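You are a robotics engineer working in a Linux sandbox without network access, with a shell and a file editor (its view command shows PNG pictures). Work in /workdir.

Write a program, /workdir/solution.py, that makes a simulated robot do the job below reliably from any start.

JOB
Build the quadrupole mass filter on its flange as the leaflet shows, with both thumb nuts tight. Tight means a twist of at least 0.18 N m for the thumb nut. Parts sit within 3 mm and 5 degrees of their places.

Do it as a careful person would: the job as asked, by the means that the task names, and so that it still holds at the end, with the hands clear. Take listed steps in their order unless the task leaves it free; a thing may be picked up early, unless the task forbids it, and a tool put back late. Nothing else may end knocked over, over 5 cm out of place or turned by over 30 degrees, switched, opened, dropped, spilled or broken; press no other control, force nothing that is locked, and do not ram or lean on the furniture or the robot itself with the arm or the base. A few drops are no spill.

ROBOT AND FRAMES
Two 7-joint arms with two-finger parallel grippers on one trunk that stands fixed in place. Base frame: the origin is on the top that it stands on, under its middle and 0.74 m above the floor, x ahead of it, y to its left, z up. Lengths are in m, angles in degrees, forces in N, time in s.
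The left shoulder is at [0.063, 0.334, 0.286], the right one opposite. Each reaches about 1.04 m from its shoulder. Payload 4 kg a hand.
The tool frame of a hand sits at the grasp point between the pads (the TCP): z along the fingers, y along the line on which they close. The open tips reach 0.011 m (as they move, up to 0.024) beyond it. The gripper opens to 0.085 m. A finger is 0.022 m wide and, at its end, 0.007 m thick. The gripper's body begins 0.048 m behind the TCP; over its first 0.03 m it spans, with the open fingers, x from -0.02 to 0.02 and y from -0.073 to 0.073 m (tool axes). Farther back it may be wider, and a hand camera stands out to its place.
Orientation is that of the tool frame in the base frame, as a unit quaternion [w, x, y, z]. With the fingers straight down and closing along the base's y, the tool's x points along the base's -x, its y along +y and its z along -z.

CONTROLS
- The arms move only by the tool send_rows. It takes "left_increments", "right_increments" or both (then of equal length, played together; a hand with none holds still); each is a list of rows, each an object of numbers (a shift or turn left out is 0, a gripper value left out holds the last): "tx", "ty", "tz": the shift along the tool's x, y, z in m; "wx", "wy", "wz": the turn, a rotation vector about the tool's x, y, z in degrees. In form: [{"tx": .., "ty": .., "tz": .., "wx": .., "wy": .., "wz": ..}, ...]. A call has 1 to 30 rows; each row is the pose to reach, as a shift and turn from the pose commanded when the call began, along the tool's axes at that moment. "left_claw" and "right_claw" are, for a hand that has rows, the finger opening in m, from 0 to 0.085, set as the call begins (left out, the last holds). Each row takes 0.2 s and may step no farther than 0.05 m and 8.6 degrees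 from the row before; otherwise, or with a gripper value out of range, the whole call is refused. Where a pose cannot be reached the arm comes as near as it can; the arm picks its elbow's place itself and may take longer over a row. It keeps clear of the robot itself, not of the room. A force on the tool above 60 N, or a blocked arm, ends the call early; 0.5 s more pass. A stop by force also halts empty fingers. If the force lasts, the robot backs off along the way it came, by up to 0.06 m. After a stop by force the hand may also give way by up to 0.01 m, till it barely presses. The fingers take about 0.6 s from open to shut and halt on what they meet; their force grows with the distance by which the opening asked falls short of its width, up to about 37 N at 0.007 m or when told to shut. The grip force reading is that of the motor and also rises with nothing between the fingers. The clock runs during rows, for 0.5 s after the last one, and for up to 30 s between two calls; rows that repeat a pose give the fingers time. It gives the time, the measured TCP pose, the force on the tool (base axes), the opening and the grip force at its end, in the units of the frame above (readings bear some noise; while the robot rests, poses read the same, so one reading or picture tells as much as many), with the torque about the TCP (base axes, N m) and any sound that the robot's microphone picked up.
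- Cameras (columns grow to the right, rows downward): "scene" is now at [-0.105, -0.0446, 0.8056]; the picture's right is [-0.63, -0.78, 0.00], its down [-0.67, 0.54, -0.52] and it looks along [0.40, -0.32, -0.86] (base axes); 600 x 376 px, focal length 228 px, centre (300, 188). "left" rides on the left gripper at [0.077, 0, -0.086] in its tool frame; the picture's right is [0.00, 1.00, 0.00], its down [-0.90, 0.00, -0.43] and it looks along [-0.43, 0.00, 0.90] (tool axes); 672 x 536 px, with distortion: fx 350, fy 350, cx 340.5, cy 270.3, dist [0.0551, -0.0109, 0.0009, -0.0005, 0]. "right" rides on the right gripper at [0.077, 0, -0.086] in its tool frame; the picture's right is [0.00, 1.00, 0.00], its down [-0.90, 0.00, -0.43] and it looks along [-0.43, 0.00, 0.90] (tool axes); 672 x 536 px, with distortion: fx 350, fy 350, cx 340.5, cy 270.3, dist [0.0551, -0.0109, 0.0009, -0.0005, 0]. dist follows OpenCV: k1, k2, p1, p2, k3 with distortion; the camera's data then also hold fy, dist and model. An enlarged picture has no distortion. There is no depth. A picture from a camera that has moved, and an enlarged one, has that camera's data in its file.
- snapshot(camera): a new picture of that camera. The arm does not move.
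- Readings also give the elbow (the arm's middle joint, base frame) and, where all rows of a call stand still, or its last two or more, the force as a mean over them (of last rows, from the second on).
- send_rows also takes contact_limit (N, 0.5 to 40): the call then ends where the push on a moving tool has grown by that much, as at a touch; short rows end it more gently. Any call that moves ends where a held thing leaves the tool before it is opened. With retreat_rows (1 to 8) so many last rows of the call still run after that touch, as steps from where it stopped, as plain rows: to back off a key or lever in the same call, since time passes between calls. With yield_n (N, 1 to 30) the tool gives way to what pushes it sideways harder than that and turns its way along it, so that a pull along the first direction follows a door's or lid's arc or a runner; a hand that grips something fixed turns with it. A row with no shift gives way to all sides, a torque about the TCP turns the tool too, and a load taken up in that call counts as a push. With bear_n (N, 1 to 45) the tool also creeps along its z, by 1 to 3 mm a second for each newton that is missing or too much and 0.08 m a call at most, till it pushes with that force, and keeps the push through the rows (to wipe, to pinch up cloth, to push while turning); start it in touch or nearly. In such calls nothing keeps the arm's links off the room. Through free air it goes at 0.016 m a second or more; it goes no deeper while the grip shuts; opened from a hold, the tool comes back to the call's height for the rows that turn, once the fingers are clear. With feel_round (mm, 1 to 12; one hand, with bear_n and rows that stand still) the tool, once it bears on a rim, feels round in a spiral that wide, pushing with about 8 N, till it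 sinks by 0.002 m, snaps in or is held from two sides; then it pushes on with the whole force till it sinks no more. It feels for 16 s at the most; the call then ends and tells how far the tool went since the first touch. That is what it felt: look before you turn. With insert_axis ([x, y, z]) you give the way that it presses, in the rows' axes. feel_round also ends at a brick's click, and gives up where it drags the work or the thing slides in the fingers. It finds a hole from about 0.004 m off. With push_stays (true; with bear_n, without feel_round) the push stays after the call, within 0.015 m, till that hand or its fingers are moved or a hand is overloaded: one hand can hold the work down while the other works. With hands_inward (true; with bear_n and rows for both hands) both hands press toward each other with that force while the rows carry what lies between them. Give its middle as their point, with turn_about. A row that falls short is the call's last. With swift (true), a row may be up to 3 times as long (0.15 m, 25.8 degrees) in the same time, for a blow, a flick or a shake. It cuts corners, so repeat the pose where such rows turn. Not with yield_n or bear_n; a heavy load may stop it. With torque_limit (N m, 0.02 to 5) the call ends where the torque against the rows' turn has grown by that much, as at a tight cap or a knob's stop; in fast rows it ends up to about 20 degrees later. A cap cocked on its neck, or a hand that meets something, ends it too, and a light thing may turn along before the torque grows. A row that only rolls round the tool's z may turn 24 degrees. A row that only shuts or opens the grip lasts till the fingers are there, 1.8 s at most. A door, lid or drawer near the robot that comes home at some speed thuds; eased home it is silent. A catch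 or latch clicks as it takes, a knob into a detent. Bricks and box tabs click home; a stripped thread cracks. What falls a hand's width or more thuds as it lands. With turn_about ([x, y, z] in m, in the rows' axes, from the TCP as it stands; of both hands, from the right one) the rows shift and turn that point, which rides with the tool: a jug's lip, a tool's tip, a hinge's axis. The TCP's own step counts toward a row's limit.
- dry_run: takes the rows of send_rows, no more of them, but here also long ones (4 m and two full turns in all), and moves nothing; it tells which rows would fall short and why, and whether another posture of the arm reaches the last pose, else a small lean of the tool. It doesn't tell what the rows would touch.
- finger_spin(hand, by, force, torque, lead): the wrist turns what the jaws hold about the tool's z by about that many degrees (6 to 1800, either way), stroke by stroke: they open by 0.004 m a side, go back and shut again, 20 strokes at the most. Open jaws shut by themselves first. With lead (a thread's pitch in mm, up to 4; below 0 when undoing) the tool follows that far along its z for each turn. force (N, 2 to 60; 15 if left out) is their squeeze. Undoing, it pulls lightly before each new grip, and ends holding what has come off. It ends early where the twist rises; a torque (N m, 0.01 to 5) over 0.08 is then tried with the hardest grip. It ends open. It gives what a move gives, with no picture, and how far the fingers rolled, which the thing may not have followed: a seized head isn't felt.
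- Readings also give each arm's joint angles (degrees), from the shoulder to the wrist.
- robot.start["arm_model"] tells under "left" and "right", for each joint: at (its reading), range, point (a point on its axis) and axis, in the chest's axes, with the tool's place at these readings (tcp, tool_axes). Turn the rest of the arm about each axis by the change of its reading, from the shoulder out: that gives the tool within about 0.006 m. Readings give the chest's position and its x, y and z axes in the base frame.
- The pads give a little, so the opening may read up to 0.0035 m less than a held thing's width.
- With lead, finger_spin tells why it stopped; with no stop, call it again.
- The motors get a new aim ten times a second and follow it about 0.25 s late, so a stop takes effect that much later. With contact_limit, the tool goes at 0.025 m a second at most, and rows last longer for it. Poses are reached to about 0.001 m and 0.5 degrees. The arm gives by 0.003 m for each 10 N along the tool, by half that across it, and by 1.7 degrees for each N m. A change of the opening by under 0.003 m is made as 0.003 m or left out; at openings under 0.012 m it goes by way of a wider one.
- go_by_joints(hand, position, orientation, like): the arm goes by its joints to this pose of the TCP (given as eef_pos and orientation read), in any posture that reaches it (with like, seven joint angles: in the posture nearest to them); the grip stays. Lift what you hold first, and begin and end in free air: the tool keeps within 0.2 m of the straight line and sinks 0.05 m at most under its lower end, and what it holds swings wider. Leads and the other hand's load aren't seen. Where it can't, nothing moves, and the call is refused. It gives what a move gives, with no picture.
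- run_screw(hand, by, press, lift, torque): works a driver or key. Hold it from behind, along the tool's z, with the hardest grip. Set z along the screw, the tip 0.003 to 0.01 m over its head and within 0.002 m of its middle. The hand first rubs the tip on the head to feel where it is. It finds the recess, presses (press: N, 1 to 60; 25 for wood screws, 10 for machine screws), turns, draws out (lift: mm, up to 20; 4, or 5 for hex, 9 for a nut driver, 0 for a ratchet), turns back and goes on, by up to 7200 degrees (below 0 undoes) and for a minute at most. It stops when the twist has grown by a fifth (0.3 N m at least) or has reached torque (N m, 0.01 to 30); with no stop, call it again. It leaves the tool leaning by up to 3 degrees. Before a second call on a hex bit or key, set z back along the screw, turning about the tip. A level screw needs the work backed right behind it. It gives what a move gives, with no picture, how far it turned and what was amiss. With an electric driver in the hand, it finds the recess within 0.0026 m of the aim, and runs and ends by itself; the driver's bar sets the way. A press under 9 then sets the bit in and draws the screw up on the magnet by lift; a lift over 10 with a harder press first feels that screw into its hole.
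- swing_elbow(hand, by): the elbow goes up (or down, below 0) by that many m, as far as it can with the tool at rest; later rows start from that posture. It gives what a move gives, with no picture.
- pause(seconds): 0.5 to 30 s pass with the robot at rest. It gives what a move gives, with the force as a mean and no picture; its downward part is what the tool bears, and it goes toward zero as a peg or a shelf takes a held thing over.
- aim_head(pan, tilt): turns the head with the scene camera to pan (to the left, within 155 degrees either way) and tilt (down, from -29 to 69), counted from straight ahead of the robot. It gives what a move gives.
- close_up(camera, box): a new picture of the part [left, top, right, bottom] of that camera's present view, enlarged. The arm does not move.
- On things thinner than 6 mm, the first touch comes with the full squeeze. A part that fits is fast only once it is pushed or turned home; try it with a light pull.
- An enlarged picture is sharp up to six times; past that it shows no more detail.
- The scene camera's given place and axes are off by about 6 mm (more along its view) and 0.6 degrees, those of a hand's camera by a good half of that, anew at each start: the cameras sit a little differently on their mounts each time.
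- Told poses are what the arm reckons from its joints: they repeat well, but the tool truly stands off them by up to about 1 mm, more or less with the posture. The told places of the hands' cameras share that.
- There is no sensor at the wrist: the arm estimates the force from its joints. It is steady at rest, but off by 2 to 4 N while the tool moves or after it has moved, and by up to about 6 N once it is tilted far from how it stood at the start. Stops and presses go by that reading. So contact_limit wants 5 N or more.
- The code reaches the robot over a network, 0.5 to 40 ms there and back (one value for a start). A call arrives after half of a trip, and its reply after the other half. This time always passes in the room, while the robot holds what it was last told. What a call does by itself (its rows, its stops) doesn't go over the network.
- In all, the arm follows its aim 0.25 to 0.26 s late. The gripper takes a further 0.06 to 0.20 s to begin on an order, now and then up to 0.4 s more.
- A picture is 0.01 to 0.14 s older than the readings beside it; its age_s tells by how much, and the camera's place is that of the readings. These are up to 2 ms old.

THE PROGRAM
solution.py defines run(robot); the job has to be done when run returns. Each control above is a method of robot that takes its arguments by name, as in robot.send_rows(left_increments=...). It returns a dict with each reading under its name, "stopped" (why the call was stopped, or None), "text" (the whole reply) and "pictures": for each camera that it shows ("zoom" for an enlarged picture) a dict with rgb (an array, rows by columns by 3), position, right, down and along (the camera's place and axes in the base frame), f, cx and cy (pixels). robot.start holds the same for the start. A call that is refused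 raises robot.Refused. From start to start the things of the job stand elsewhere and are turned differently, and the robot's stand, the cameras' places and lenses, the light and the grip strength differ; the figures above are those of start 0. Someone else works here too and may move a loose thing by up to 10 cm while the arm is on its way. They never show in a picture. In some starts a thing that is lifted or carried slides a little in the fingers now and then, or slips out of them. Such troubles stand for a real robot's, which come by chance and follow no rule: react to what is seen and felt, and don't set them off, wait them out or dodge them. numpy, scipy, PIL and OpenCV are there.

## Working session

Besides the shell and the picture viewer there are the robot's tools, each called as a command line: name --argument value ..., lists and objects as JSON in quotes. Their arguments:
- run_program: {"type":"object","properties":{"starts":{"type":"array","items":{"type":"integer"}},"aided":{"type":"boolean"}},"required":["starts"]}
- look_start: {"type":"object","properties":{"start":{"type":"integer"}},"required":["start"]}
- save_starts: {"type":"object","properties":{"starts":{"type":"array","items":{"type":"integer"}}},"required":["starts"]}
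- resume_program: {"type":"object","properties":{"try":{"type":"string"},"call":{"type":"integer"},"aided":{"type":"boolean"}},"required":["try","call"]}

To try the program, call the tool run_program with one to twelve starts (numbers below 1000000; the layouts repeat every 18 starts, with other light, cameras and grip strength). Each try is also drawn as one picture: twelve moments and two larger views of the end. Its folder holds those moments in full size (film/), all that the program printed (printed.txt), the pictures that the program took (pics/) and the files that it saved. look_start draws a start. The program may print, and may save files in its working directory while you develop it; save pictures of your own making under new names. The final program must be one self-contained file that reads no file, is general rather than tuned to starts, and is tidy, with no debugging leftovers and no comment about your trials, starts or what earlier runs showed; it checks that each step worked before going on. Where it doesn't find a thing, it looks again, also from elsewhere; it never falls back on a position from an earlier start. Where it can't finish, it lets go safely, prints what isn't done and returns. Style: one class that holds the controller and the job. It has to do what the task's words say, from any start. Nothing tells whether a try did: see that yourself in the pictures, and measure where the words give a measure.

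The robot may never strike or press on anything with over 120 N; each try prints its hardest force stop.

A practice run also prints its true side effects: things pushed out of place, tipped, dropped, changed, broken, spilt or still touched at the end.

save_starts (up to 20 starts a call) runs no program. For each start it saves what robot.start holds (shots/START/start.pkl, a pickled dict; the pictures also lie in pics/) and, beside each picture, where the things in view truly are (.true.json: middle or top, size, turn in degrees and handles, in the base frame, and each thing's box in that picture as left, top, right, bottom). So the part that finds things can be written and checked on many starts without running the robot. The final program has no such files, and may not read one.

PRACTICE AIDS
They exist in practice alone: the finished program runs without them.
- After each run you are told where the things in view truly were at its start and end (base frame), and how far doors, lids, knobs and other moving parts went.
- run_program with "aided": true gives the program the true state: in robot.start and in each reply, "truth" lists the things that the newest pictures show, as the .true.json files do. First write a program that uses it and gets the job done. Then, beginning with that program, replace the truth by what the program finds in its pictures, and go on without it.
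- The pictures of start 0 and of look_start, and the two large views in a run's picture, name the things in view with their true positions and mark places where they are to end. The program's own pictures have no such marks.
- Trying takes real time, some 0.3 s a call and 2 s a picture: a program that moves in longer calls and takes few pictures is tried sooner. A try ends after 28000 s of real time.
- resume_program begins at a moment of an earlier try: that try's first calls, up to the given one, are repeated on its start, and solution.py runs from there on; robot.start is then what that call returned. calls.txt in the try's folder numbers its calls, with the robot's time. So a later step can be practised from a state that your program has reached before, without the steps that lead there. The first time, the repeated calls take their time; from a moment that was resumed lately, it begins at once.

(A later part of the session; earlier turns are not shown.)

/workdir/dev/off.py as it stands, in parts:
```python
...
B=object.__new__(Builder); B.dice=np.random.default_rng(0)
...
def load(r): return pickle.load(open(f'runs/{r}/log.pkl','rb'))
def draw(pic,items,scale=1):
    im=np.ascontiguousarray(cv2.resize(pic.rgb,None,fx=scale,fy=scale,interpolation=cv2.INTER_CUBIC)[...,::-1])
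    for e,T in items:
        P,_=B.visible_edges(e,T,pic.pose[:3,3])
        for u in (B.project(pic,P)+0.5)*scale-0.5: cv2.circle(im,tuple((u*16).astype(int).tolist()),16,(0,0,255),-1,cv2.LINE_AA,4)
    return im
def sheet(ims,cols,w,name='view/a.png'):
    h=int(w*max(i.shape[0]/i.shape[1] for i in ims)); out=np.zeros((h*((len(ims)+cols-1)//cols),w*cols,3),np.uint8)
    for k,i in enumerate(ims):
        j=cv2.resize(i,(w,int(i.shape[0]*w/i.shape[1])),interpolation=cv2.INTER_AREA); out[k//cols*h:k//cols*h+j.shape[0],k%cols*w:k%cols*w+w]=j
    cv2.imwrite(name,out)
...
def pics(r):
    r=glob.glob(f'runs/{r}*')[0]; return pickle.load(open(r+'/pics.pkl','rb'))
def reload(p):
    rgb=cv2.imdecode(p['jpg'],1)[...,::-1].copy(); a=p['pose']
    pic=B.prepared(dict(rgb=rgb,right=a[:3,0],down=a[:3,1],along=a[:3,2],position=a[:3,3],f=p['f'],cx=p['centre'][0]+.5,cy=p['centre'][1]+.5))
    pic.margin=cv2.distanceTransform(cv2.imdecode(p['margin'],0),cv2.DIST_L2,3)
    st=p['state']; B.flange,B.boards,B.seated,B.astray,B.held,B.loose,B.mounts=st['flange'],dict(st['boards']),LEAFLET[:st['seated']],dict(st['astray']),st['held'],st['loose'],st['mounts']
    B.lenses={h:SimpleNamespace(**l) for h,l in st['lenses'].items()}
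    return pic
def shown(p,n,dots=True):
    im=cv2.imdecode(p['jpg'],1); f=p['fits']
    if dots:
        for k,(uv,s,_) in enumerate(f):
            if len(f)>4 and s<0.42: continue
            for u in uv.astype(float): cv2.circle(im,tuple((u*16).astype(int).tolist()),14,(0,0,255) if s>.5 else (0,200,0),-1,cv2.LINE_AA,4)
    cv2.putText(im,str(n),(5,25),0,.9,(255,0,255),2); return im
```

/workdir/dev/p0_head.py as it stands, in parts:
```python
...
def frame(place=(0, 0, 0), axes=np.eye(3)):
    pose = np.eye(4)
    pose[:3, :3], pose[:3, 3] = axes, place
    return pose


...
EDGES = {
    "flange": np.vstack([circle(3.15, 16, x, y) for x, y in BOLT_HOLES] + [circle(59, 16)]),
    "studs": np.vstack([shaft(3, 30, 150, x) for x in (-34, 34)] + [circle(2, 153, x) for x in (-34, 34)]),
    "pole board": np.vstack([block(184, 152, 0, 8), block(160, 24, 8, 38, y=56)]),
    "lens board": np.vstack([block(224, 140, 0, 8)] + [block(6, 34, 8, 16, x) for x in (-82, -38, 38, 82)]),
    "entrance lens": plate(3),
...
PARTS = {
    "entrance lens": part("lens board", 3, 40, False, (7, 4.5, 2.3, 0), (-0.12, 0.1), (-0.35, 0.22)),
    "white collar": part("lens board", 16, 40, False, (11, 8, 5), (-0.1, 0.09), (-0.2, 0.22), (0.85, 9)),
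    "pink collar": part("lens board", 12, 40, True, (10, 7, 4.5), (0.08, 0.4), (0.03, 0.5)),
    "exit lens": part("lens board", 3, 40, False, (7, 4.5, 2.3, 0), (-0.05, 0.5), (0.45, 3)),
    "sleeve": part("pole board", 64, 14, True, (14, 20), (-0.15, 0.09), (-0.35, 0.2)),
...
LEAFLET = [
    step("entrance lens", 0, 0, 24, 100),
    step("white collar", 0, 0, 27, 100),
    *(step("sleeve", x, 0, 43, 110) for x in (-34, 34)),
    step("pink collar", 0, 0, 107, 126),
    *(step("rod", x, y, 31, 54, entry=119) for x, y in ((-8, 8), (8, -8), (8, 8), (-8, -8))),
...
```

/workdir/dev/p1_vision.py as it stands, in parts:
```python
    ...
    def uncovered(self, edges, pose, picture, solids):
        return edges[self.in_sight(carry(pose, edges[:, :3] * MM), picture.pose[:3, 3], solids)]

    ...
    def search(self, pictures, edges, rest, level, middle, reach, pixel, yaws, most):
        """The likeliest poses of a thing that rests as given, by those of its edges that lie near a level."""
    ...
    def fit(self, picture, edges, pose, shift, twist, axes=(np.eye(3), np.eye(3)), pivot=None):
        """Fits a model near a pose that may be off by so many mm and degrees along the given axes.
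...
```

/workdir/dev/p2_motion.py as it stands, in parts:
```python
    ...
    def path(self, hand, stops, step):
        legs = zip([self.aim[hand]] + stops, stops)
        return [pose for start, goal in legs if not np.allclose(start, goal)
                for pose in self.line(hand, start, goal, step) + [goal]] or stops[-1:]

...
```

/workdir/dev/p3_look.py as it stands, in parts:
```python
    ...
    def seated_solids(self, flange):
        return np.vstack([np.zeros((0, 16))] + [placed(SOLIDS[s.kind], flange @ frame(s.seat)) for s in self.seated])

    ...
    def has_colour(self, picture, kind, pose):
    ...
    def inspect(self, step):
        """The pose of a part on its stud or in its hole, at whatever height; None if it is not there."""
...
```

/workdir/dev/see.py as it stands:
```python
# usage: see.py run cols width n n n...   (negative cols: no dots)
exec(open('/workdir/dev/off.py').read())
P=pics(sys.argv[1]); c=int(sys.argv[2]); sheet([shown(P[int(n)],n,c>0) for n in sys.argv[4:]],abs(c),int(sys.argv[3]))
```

```bash
cd /workdir; grep -h wring runs/021_start*/dev.txt | cut -c1-260; for r in 9 11 12 15; do echo == $r; grep -B3 -A5 slipped runs/021_start$r/dev.txt | cut -c1-200; done
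```

```text
 978.5 #496 wring True -0.08/24.8 -0.11/24.8 0.01/24.4 0.26/23.9 0.04/23.9 0.29/24.4 0.15/24.4 0.21/24.4 0.15/24.8 (0.1s)
 997.3 #512 wring True -0.06/24.4 0.04/24.4 0.27/23.9 0.31/24.4 0.22/24.4 0.24/24.4 0.26/24.8 (0.0s)
 985.6 #509 wring True -0.11/24.4 -0.22/24.4 -0.02/24.1 0.04/24.1 -0.04/24.1 0.12/24.1 0.09/24.4 0.24/24.4 0.44/24.4 (0.1s)
1008.2 #528 wring True -0.03/24.9 -0.04/24.4 0.08/24.1 0.14/24.1 0.06/24.4 0.21/24.4 0.31/24.4 0.50/24.4 0.28/24.4 0.38/24.9 (0.1s)
1011.5 #537 wring True -0.03/25.3 -0.03/25.3 0.07/25.3 0.21/25.3 0.33/25.3 0.19/25.3 -0.10/25.3 0.08/24.8 0.01/24.5 0.22/24.5 0.21/24.5 0.38/24.5 0.54/24.5 0.27/24.5 0.33/24.8 -0.01/25.3 (0.1s)
1038.8 #563 wring True -0.10/24.5 -0.07/24.5 -0.06/24.0 0.03/24.0 0.13/24.0 -0.05/24.0 -0.01/24.0 -0.07/24.0 0.13/24.0 -0.20/24.0 0.10/24.0 -0.05/24.0 0.44/24.5 0.25/24.5 0.22/24.5 0.24/24.5 0.50/24.8 (0.1s)
 962.9 #494 wring True 0.13/25.3 0.15/25.3 -0.04/24.9 0.24/24.3 0.30/23.9 0.44/24.3 0.49/24.3 0.63/24.3 0.47/24.3 0.49/24.9 (0.1s)
 985.7 #515 wring True 0.16/25.3 0.06/25.3 0.35/25.3 0.16/25.3 0.06/24.9 0.00/24.3 0.29/24.3 0.38/24.3 0.44/24.3 0.58/24.3 0.35/24.9 0.31/25.3 (0.1s)
1042.3 #537 wring True 0.11/25.3 0.09/25.3 0.15/24.8 0.05/24.3 -0.03/24.0 0.14/24.0 0.23/24.0 0.08/24.3 -0.02/24.3 -0.10/24.3 0.10/24.3 0.24/24.8 (0.1s)
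1061.4 #554 wring True 0.03/24.3 0.04/24.3 0.18/24.3 0.20/24.3 0.24/24.3 0.25/24.3 0.19/24.8 0.26/25.3 (0.1s)
 984.9 #520 wring True 0.03/23.9 0.03/23.9 0.10/23.9 0.01/23.9 0.15/23.9 0.18/23.9 0.14/23.9 0.13/23.9 0.16/23.9 0.29/24.5 0.34/24.5 0.13/24.5 0.18/24.5 0.33/24.8 (0.1s)
1008.5 #542 wring True 0.00/24.8 0.07/24.8 0.23/25.2 0.18/25.2 0.16/25.2 0.10/25.2 0.08/24.8 0.10/24.5 0.27/24.5 0.32/24.5 0.41/24.5 0.13/24.8 0.25/25.2 (0.1s)
 990.8 #503 wring True -0.18/25.2 -0.19/25.2 -0.11/25.2 -0.13/25.2 0.01/25.2 -0.21/24.7 -0.01/24.4 0.10/23.9 0.00/23.9 0.04/23.9 -0.02/24.4 0.13/24.4 0.37/24.4 0.25/24.4 (0.1s)
1011.4 #522 wring True -0.08/25.2 -0.09/25.2 0.06/25.2 0.13/25.2 -0.17/24.4 -0.01/23.9 0.26/24.4 0.29/24.4 0.42/24.4 0.35/24.4 (0.1s)
1010.4 #499 wring True -0.08/24.4 -0.11/24.4 0.08/24.1 0.21/24.4 0.12/24.4 0.30/24.4 0.10/24.9 (0.1s)
1029.8 #515 wring True -0.13/25.2 -0.10/25.2 -0.04/24.9 -0.01/24.4 0.14/24.4 0.17/24.9 0.19/25.2 (0.0s)
1010.5 #512 wring True 0.03/25.3 0.02/25.3 0.23/25.3 0.00/25.3 -0.13/25.3 0.11/24.8 0.15/24.4 0.10/23.9 0.22/23.9 0.26/24.4 0.40/24.4 0.41/24.4 0.37/24.4 0.20/24.4 0.23/24.8 (0.1s)
1031.6 #531 wring True -0.01/23.9 -0.01/23.9 0.25/23.9 0.20/23.9 0.23/23.9 0.20/24.4 0.35/24.4 0.29/24.4 0.29/24.4 0.36/24.8 (0.1s)
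 984.7 #506 wring True 0.21/24.4 0.11/24.4 0.17/24.4 0.52/24.4 0.21/24.4 0.14/24.4 0.63/24.4 0.34/24.7 0.31/25.2 (0.1s)
1003.8 #522 wring True 0.01/25.2 -0.03/25.2 0.14/24.7 0.12/24.4 0.36/24.4 0.43/24.4 0.53/24.4 (0.0s)
1012.0 #531 wring True 0.12/25.2 0.11/25.2 0.27/24.9 -0.06/24.3 0.13/24.0 0.28/24.3 0.28/24.3 0.13/24.3 0.37/25.2 (0.1s)
1034.1 #551 wring True 0.17/24.9 0.24/24.9 0.31/25.2 0.18/25.2 0.30/25.2 0.09/24.9 -0.02/24.3 0.25/24.3 0.25/24.3 0.37/24.9 0.26/25.2 (0.1s)
== 9
 277.9 #213 approach left pink collar [ 169.  -132.7   16.1] y5.0 t0.2 lean 0 hold [0. 0. 2.] open 52 pic51 sup 0.97 ERR [-0.   0.3  0.1] tt0 (0.1s)
 282.4 #216 take w 39.9 (0.0s)
 286.7 #220 measure_flange True [ 379.3 -190.5    0.2] y0.1 t0.0 pic52 sup 0.91 (0.1s)
 288.2 #222 RAISE in play RuntimeError('the pink collar slipped out of the fingers')
 293.4 #226 measure_flange True [ 379.7 -189.7    0.1] y0.1 t0.1 pic53 sup 0.63 (0.1s)
 293.4 #227 inspect pink collar [  0.1   0.3 106.5] y0.1 t0.2 pic54 sup 0.88 ERR [-0.1  0.6 -0.4] tt0 (0.2s)
 293.4 #227 install DONE pink collar (1.8s)
 296.7 #230 survey pic55 at [ 652.2 -182.6   30. ] boards ['l', 'p']: nut [ 612 -236    8] t0 m0.96; nut [ 656 -240    8] t0 m0.94; spac [ 697 -234    8] t0 m0.87; spac [ 699 -153    8] t0 m0.86; rod 
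 304.9 #235 approach right rod [ 628.2 -128.1    8. ] y0.0 t0.1 lean 0 hold [ 0.  0. 91.] open 24 pic56 sup 0.84 ERR [ 0.3 -0.1 -0. ] tt0 (0.3s)
--
 536.0 #427 survey pic106 at [ 652.5 -182.8   30. ] boards ['l', 'p']: nut [ 612 -236    8] t0 m0.97; nut [ 656 -240    8] t0 m0.94 (1.5s)
 544.3 #432 approach right nut [ 613.4 -237.2    8. ] y-0.0 t2.0 lean 0 hold [0. 0. 5.] open 37 pic107 sup 0.67 ERR [-0.4 -1.  -0.5] tt0 (0.3s)
 548.6 #435 take w 25.2 (0.0s)
 550.5 #436 RAISE in play RuntimeError('the nut slipped out of the fingers')
 554.3 #440 survey pic108 at [ 613.5 -237.2   30. ] boards ['l', 'p']: nut [ 657 -240    8] t0 m0.92; nut [ 615 -237    8] t0 m0.87 (2.6s)
 559.8 #443 approach right nut [ 657.3 -240.9    8. ] y0.0 t1.9 lean 0 hold [0. 0. 5.] open 37 pic109 sup 0.70 ERR [-0.4 -1.  -0.5] tt0 (0.3s)
 563.9 #446 take w 25.2 (0.0s)
 569.5 #450 measure_flange True [ 379.9 -190.1    0. ] y-0.1 t0.0 pic110 sup 0.88 (0.2s)
 571.2 #453 check_grip pic111 sup 0.77 0.86 0.87 in flange [-34.7   0.3 161.6] y-150.0 t1.3 ERR [0.2 0.1 0.1] tt2 (0.3s)
== 11
 265.5 #201 survey pic50 at [ 748.9 -190.    30. ] boards ['l', 'p']: nut [ 686 -243    8] t0 m1.03; nut [ 756 -258    8] t0 m1.00; spac [ 726 -186    8] t0 m0.99; spac [ 770 -194    8] t0 m0.86; rod 
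 268.8 #204 approach right rod [ 692.8 -123.6    8. ] y0.0 t0.1 lean 0 hold [ 0.  0. 91.] open 24 pic51 sup 0.92 ERR [-1.2 -1.5 -0. ] tt0 (0.3s)
 273.1 #207 take w 12.0 (0.0s)
 274.6 #208 RAISE in play RuntimeError('the rod slipped out of the fingers')
 278.2 #212 survey pic52 at [ 694.2 -123.3   30. ] boards ['l', 'p']: rod [ 693 -123    8] t0 m1.05; rod [ 781 -139    8] t0 m1.00; nut [ 687 -244    8] t1 m0.98; rod [ 737 -131    8] t0 m0.96; spac [
 284.6 #215 approach right rod [ 693.2 -123.3    8. ] y-0.0 t0.2 lean 0 hold [ 0.  0. 91.] open 24 pic53 sup 0.92 ERR [ 0.  -1.2 -0. ] tt0 (0.2s)
 288.8 #218 take w 11.5 (0.0s)
 297.8 #222 measure_flange True [ 479.8 -192.     0.4] y-0.1 t0.0 pic54 sup 0.79 (0.2s)
 299.2 #225 check_grip pic55 sup 0.87 0.63 in flange [ -7.3   7.3 129.5] y-164.8 t0.1 ERR [-0.5 -1.7 -0.1] tt0 (0.2s)
== 12
 238.8 #176 survey pic42 at [ 105.4 -178.8   30. ] boards ['l', 'p']: exit [  46 -140   18] t2 m1.07; pink [ 177 -123   15] t1 m1.00 (1.9s)
 248.8 #182 approach left pink collar [ 177.  -123.1   15.9] y7.6 t0.0 lean 0 hold [0. 0. 5.] open 52 pic43 sup 0.97 ERR [-0.   0.9 -0.1] tt0 (0.2s)
 252.9 #185 take w 40.0 (0.0s)
 254.7 #186 RAISE in play RuntimeError('the pink collar slipped out of the fingers')
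 261.2 #191 survey pic44 at [ 177.4 -123.3   30. ] boards ['l', 'p']: pink [ 175 -111   11] t34 m1.13; exit [  46 -139   14] t6 m0.96 (1.8s)
 268.9 #195 approach left pink collar [ 175.3 -111.8   11.2] y176.5 t34.2 lean 0 hold [0.  0.  7.5] open 46 pic45 sup 0.96 ERR [0.5 0.5 0.2] tt34 (0.7s)
 273.3 #198 take w 40.0 (0.0s)
 278.0 #202 measure_flange True [ 380.3 -189.1    0. ] y-0.0 t0.0 pic46 sup 0.92 (0.2s)
 279.8 #205 check_grip pic47 sup 0.84 0.88 0.88 in flange [  0.4   0.2 162.9] y-179.7 t1.0 ERR [ 0.8  0.9 -0.1] tt1 (0.4s)
== 15
 110.7 #84 survey pic18 at [ 114.7 -186.8   30. ] boards ['l']: whit [ 168 -233   15] t1 m1.19; pink [ 166 -174   15] t1 m1.17; exit [  60 -141   17] t2 m1.13 (2.5s)
 116.5 #87 approach left white collar [ 168.6 -232.9   16.1] y172.1 t0.1 lean 0 hold [0. 0. 5.] open 52 pic19 sup 0.98 ERR [0.5 0.1 0.1] tt0 (0.2s)
 121.1 #90 take w 40.0 (0.0s)
 122.4 #91 RAISE in play RuntimeError('the white collar slipped out of the fingers')
 128.1 #95 survey pic20 at [ 168.5 -232.7   30. ] boards ['l']: whit [ 169 -233   16] t1 m1.16; exit [  59 -140   14] t6 m1.10; pink [ 166 -173   16] t1 m1.08 (1.4s)
 134.1 #98 approach left white collar [ 168.9 -233.    16.1] y172.0 t0.1 lean 0 hold [0. 0. 5.] open 52 pic21 sup 0.98 ERR [ 0.9 -0.   0.1] tt0 (0.1s)
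 138.5 #101 take w 40.0 (0.0s)
 142.8 #105 measure_flange True [ 381.  -189.8    0.1] y-0.0 t0.1 pic22 sup 0.89 (0.1s)
 144.3 #108 check_grip pic23 sup 0.93 0.93 in flange [ -0.2  -0.3 163.6] y179.7 t0.1 ERR [ 0.6 -0.2 -0.3] tt0 (0.1s)
```

```bash
cd /workdir; python3 dev/see.py 021_start2 -4 420 62 64 66 68 72 73 74 75 76 79 80 97
```

```text
(no output)
```

View /workdir/view/a.png

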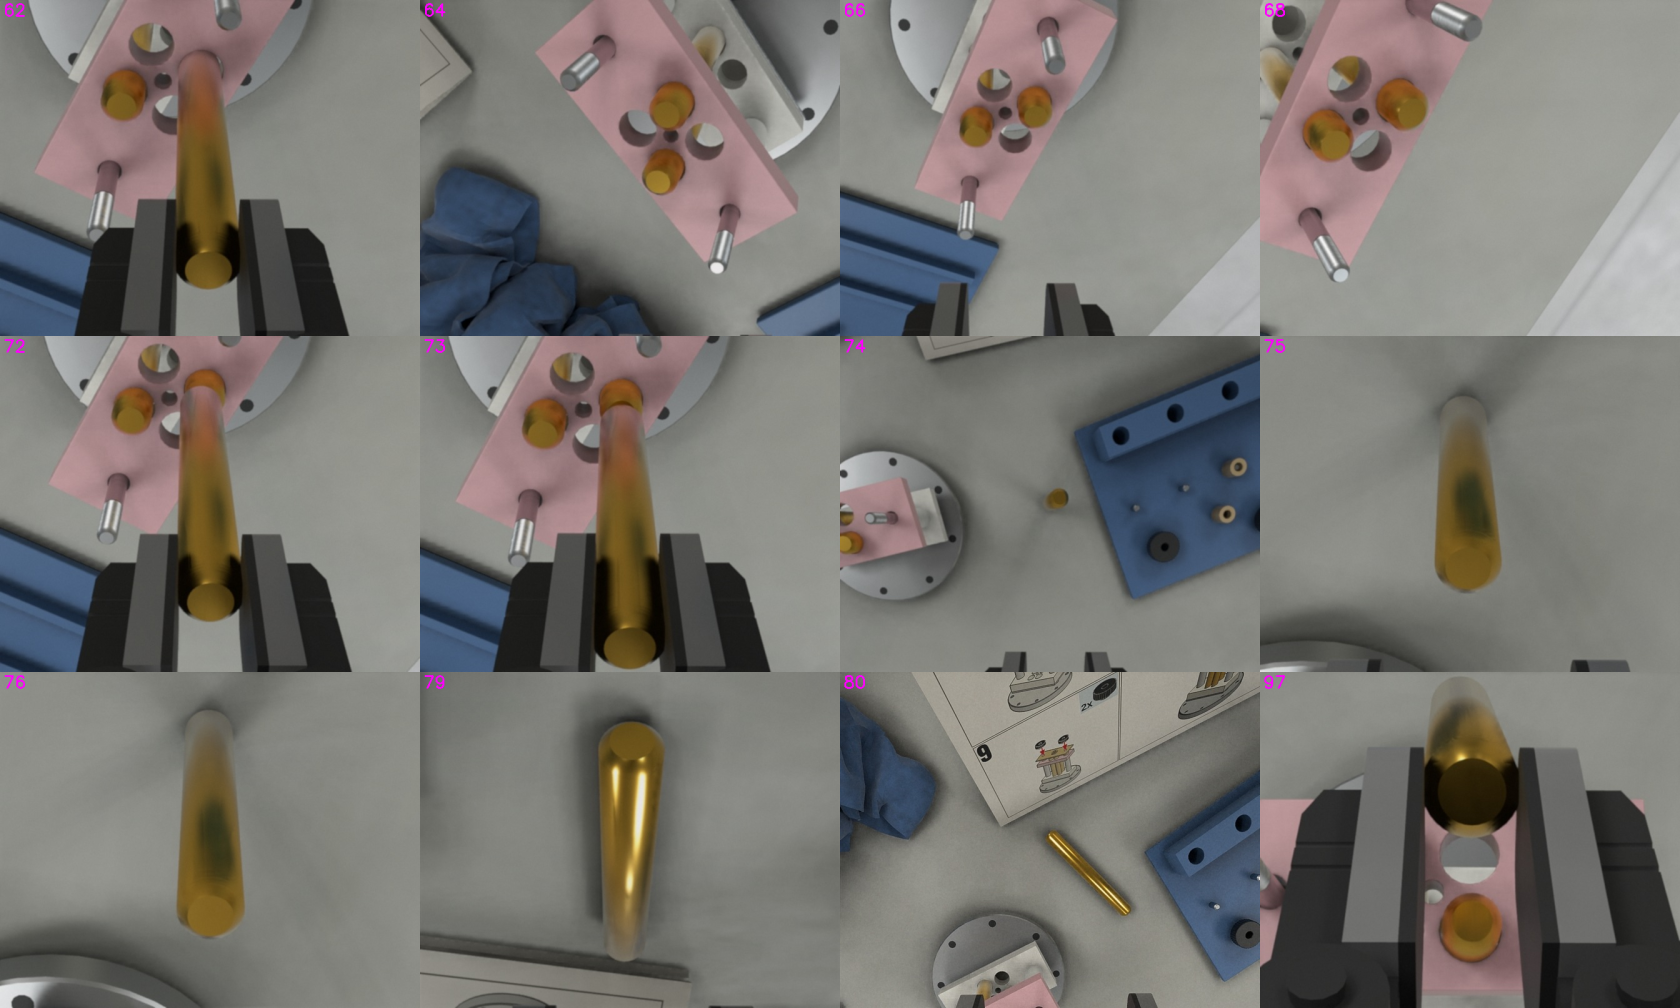

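```bash
cd /workdir
grep -h "inspect rod" runs/02[01]*/dev.txt | grep -v None | sed 's/.*sup //; s/ERR.*//' | awk '{print $NF}' | sort | head -8 | tr '\n' ' '; echo
cat > /tmp/r.py <<'E'
import sys,re; sys.path.insert(0,'dev')
from off import *
P=pics('021_start2')
for n in (64,66,68): print(n,[round(f[1],2) for f in P[n]['fits'][:4]])
print([round(f[1],2) for f in P[97]['fits']], [round(f[1],2) for f in P[73]['fits']])
ims=[]
for n in (64,68):
    pic=reload(P[n]); T=B.flange@frame(LEAFLET[6].seat); e=B.uncovered(EDGES['rod'],T,pic,B.seated_solids(B.flange)); ims.append(draw(pic,[(e,P[n]['fits'][0][2])]))
ims.append(shown(P[97],97))
sheet(ims,3,560)
E
python3 /tmp/r.py; for k in sleeve spacer nut "white collar" "pink collar" "exit lens" "entrance lens"; do echo -n "$k: "; grep -h "inspect $k" runs/02[01]*/dev.txt | grep -v None | sed 's/.*sup //; s/ERR.*//' | awk '{m=0; for(i=1;i<=NF;i++) if($i>m) m=$i; print m}' | sort | head -6 | tr '\n' ' '; echo; done; grep -c "inspect.*None" runs/021*/dev.txt | tr '\n' ' '
```

```text
0.08 0.09 0.09 0.09 0.10 0.10 0.11 0.12 
64 [np.float64(0.4), np.float64(0.46), np.float64(0.09), np.float64(0.2)]
66 [np.float64(0.44), np.float64(0.26), np.float64(0.19), np.float64(0.2)]
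68 [np.float64(0.17), np.float64(0.15), np.float64(0.09), np.float64(0.04)]
[np.float64(0.28), np.float64(0.37), np.float64(0.35)] [np.float64(0.41), np.float64(0.32)]
sleeve: 0.02 0.07 0.07 0.08 0.09 0.10 
spacer: 0.07 0.07 0.07 0.08 0.09 0.09 
nut: 0.70 0.70 0.70 0.70 0.71 0.71 
white collar: 0.07 0.83 0.85 0.86 0.87 0.87 
pink collar: 0.84 0.86 0.86 0.86 0.87 0.87 
exit lens: 0.44 0.45 0.47 0.47 0.48 0.49 
entrance lens: 0.11 0.72 0.73 0.73 0.73 0.73 
runs/021_start10/dev.txt:0 runs/021_start11/dev.txt:0 runs/021_start12/dev.txt:0 runs/021_start14/dev.txt:0 runs/021_start15/dev.txt:0 runs/021_start17/dev.txt:0 runs/021_start2/dev.txt:1 runs/021_start3/dev.txt:0 runs/021_start4/dev.txt:0 runs/021_start7/dev.txt:0 runs/021_start8/dev.txt:0 runs/021_start9/dev.txt:0 
```

View /workdir/view/a.png

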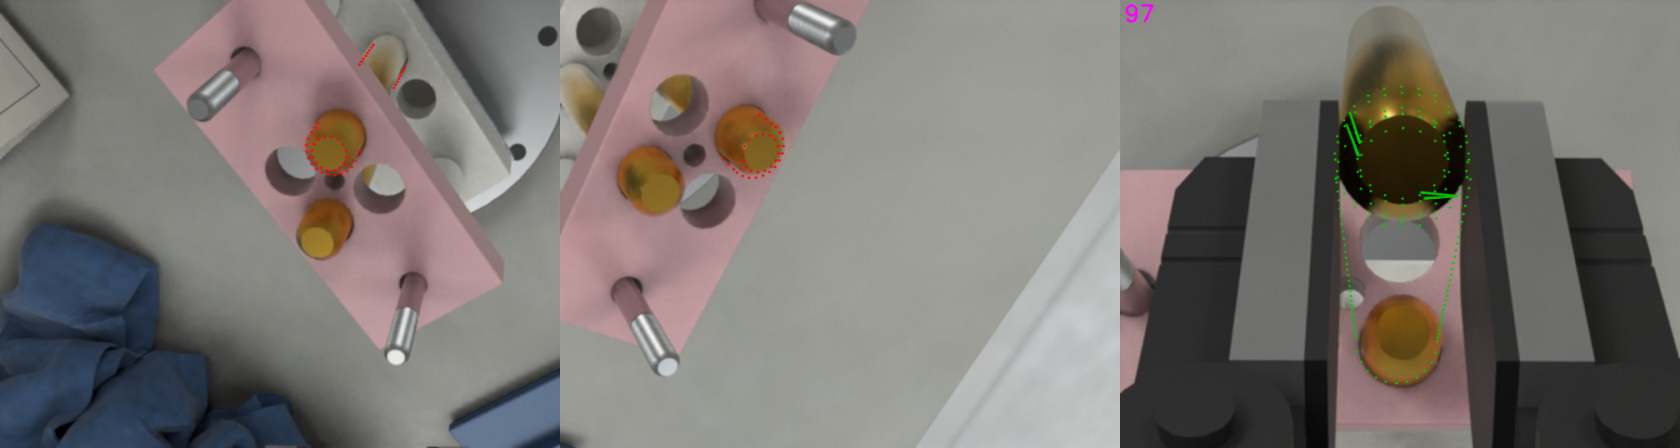

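```bash
cd /workdir; cat > /tmp/r.py <<'E'
import sys,re; sys.path.insert(0,'dev')
from off import *
cases=[]
for d in sorted(glob.glob('runs/02[01]_*')):
    P=pickle.load(open(d+'/pics.pkl','rb'))
    for l in open(d+'/dev.txt'):
        if ' inspect ' in l and ('ERR' in l or '021_start2' in d):
            n=int(re.search(r'pic(\d+)',l).group(1))
            if P[n]['state']['seated']<14: cases.append((d[5:],n,P[n]))
    if d.endswith('021_start2'): cases+=[(d[5:],n,P[n]) for n in (64,66)]
pickle.dump(cases,open('/tmp/insp.pkl','wb'))
E
python3 /tmp/r.py; cat > /tmp/r2.py <<'E'
import sys,re; sys.path.insert(0,'dev')
from off import *
cases=pickle.load(open('/tmp/insp.pkl','rb'))
R={}
def test(pic,st,h,tag):
    T=B.flange@frame(np.r_[st.seat[:2],h]); e=B.uncovered(EDGES[st.kind],T,pic,B.seated_solids(B.flange)); tw=.3 if PARTS[st.kind].round else 1
    out=[]
    for lat in (.4,.8): f=B.fit(pic,e,T,(lat,lat,1.2),(tw,tw,tw/2)); out.append(f.support)
    if st.kind=='rod':
        e=e[e[:,2]>86]; f=B.fit(pic,e,T,(.8,.8,1.2),(tw,tw,tw/2))
    out.append(f.support); out.append(B.has_colour(pic,st.kind,f.pose)); R.setdefault((st.kind,tag),[]).append(out)
for d,n,p in cases:
    pic=reload(p); k=len(B.seated); st=LEAFLET[k]
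    h=(inv(B.flange)@max(p['fits'],key=lambda f:f[1])[2])[2,3] if st.kind=='nut' else st.seat[2]
    test(pic,st,h,'pos')
    if k<13 and (LEAFLET[k+1].kind==st.kind or not PARTS[LEAFLET[k+1].kind].round or k==1):
        B.seated=LEAFLET[:k+1]; nx=LEAFLET[k+1]
        if st.kind!='nut':
          for dh in (0,.012,.03): test(pic,nx,min(nx.seat[2]+dh,.153),'neg')
for k,v in sorted(R.items()):
    v=np.array(v,float); s=np.sort(v[:,:3],0); print(k,len(v),'colour %.2f'%v[:,3].mean(), *(s[:3].T if k[1]=='pos' else s[-3:].T), '' if k[1]=='pos' else np.sort(v[v[:,3]>0,2])[-3:])
E
python3 /tmp/r2.py
```

```text
('entrance lens', 'pos') 18 colour 1.00 [0.69 0.71 0.72] [0.71 0.72 0.72] [0.71 0.72 0.72] 
('exit lens', 'neg') 51 colour 0.00 [0.12 0.12 0.14] [0.14 0.15 0.15] [0.14 0.15 0.15] []
('exit lens', 'pos') 17 colour 1.00 [0.54 0.56 0.56] [0.53 0.58 0.59] [0.53 0.58 0.59] 
('nut', 'pos') 68 colour 0.99 [0.66 0.71 0.71] [0.65 0.68 0.73] [0.65 0.68 0.73] 
('pink collar', 'neg') 54 colour 0.00 [0.11 0.12 0.12] [0.11 0.12 0.12] [0.11 0.12 0.12] []
('pink collar', 'pos') 18 colour 1.00 [0.83 0.85 0.85] [0.84 0.85 0.85] [0.84 0.85 0.85] 
('rod', 'neg') 165 colour 0.02 [0.24 0.25 0.29] [0.3  0.31 0.34] [0.22 0.22 0.23] [0.11 0.16 0.18]
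('rod', 'pos') 72 colour 1.00 [0.17 0.45 0.52] [0.31 0.43 0.46] [0.43 0.46 0.46] 
('sleeve', 'neg') 108 colour 1.00 [0.09 0.1  0.12] [0.22 0.24 0.28] [0.22 0.24 0.28] [0.22 0.24 0.28]
('sleeve', 'pos') 36 colour 1.00 [0.58 0.6  0.61] [0.58 0.59 0.61] [0.58 0.59 0.61] 
('spacer', 'neg') 51 colour 0.00 [0. 0. 0.] [0. 0. 0.] [0. 0. 0.] []
('spacer', 'pos') 34 colour 0.97 [0.57 0.57 0.6 ] [0.56 0.61 0.61] [0.56 0.61 0.61] 
('white collar', 'neg') 54 colour 0.04 [0.29 0.3  0.33] [0.31 0.32 0.33] [0.31 0.32 0.33] [0.2  0.26]
('white collar', 'pos') 18 colour 1.00 [0.66 0.83 0.86] [0.66 0.84 0.86] [0.66 0.84 0.86] 
```

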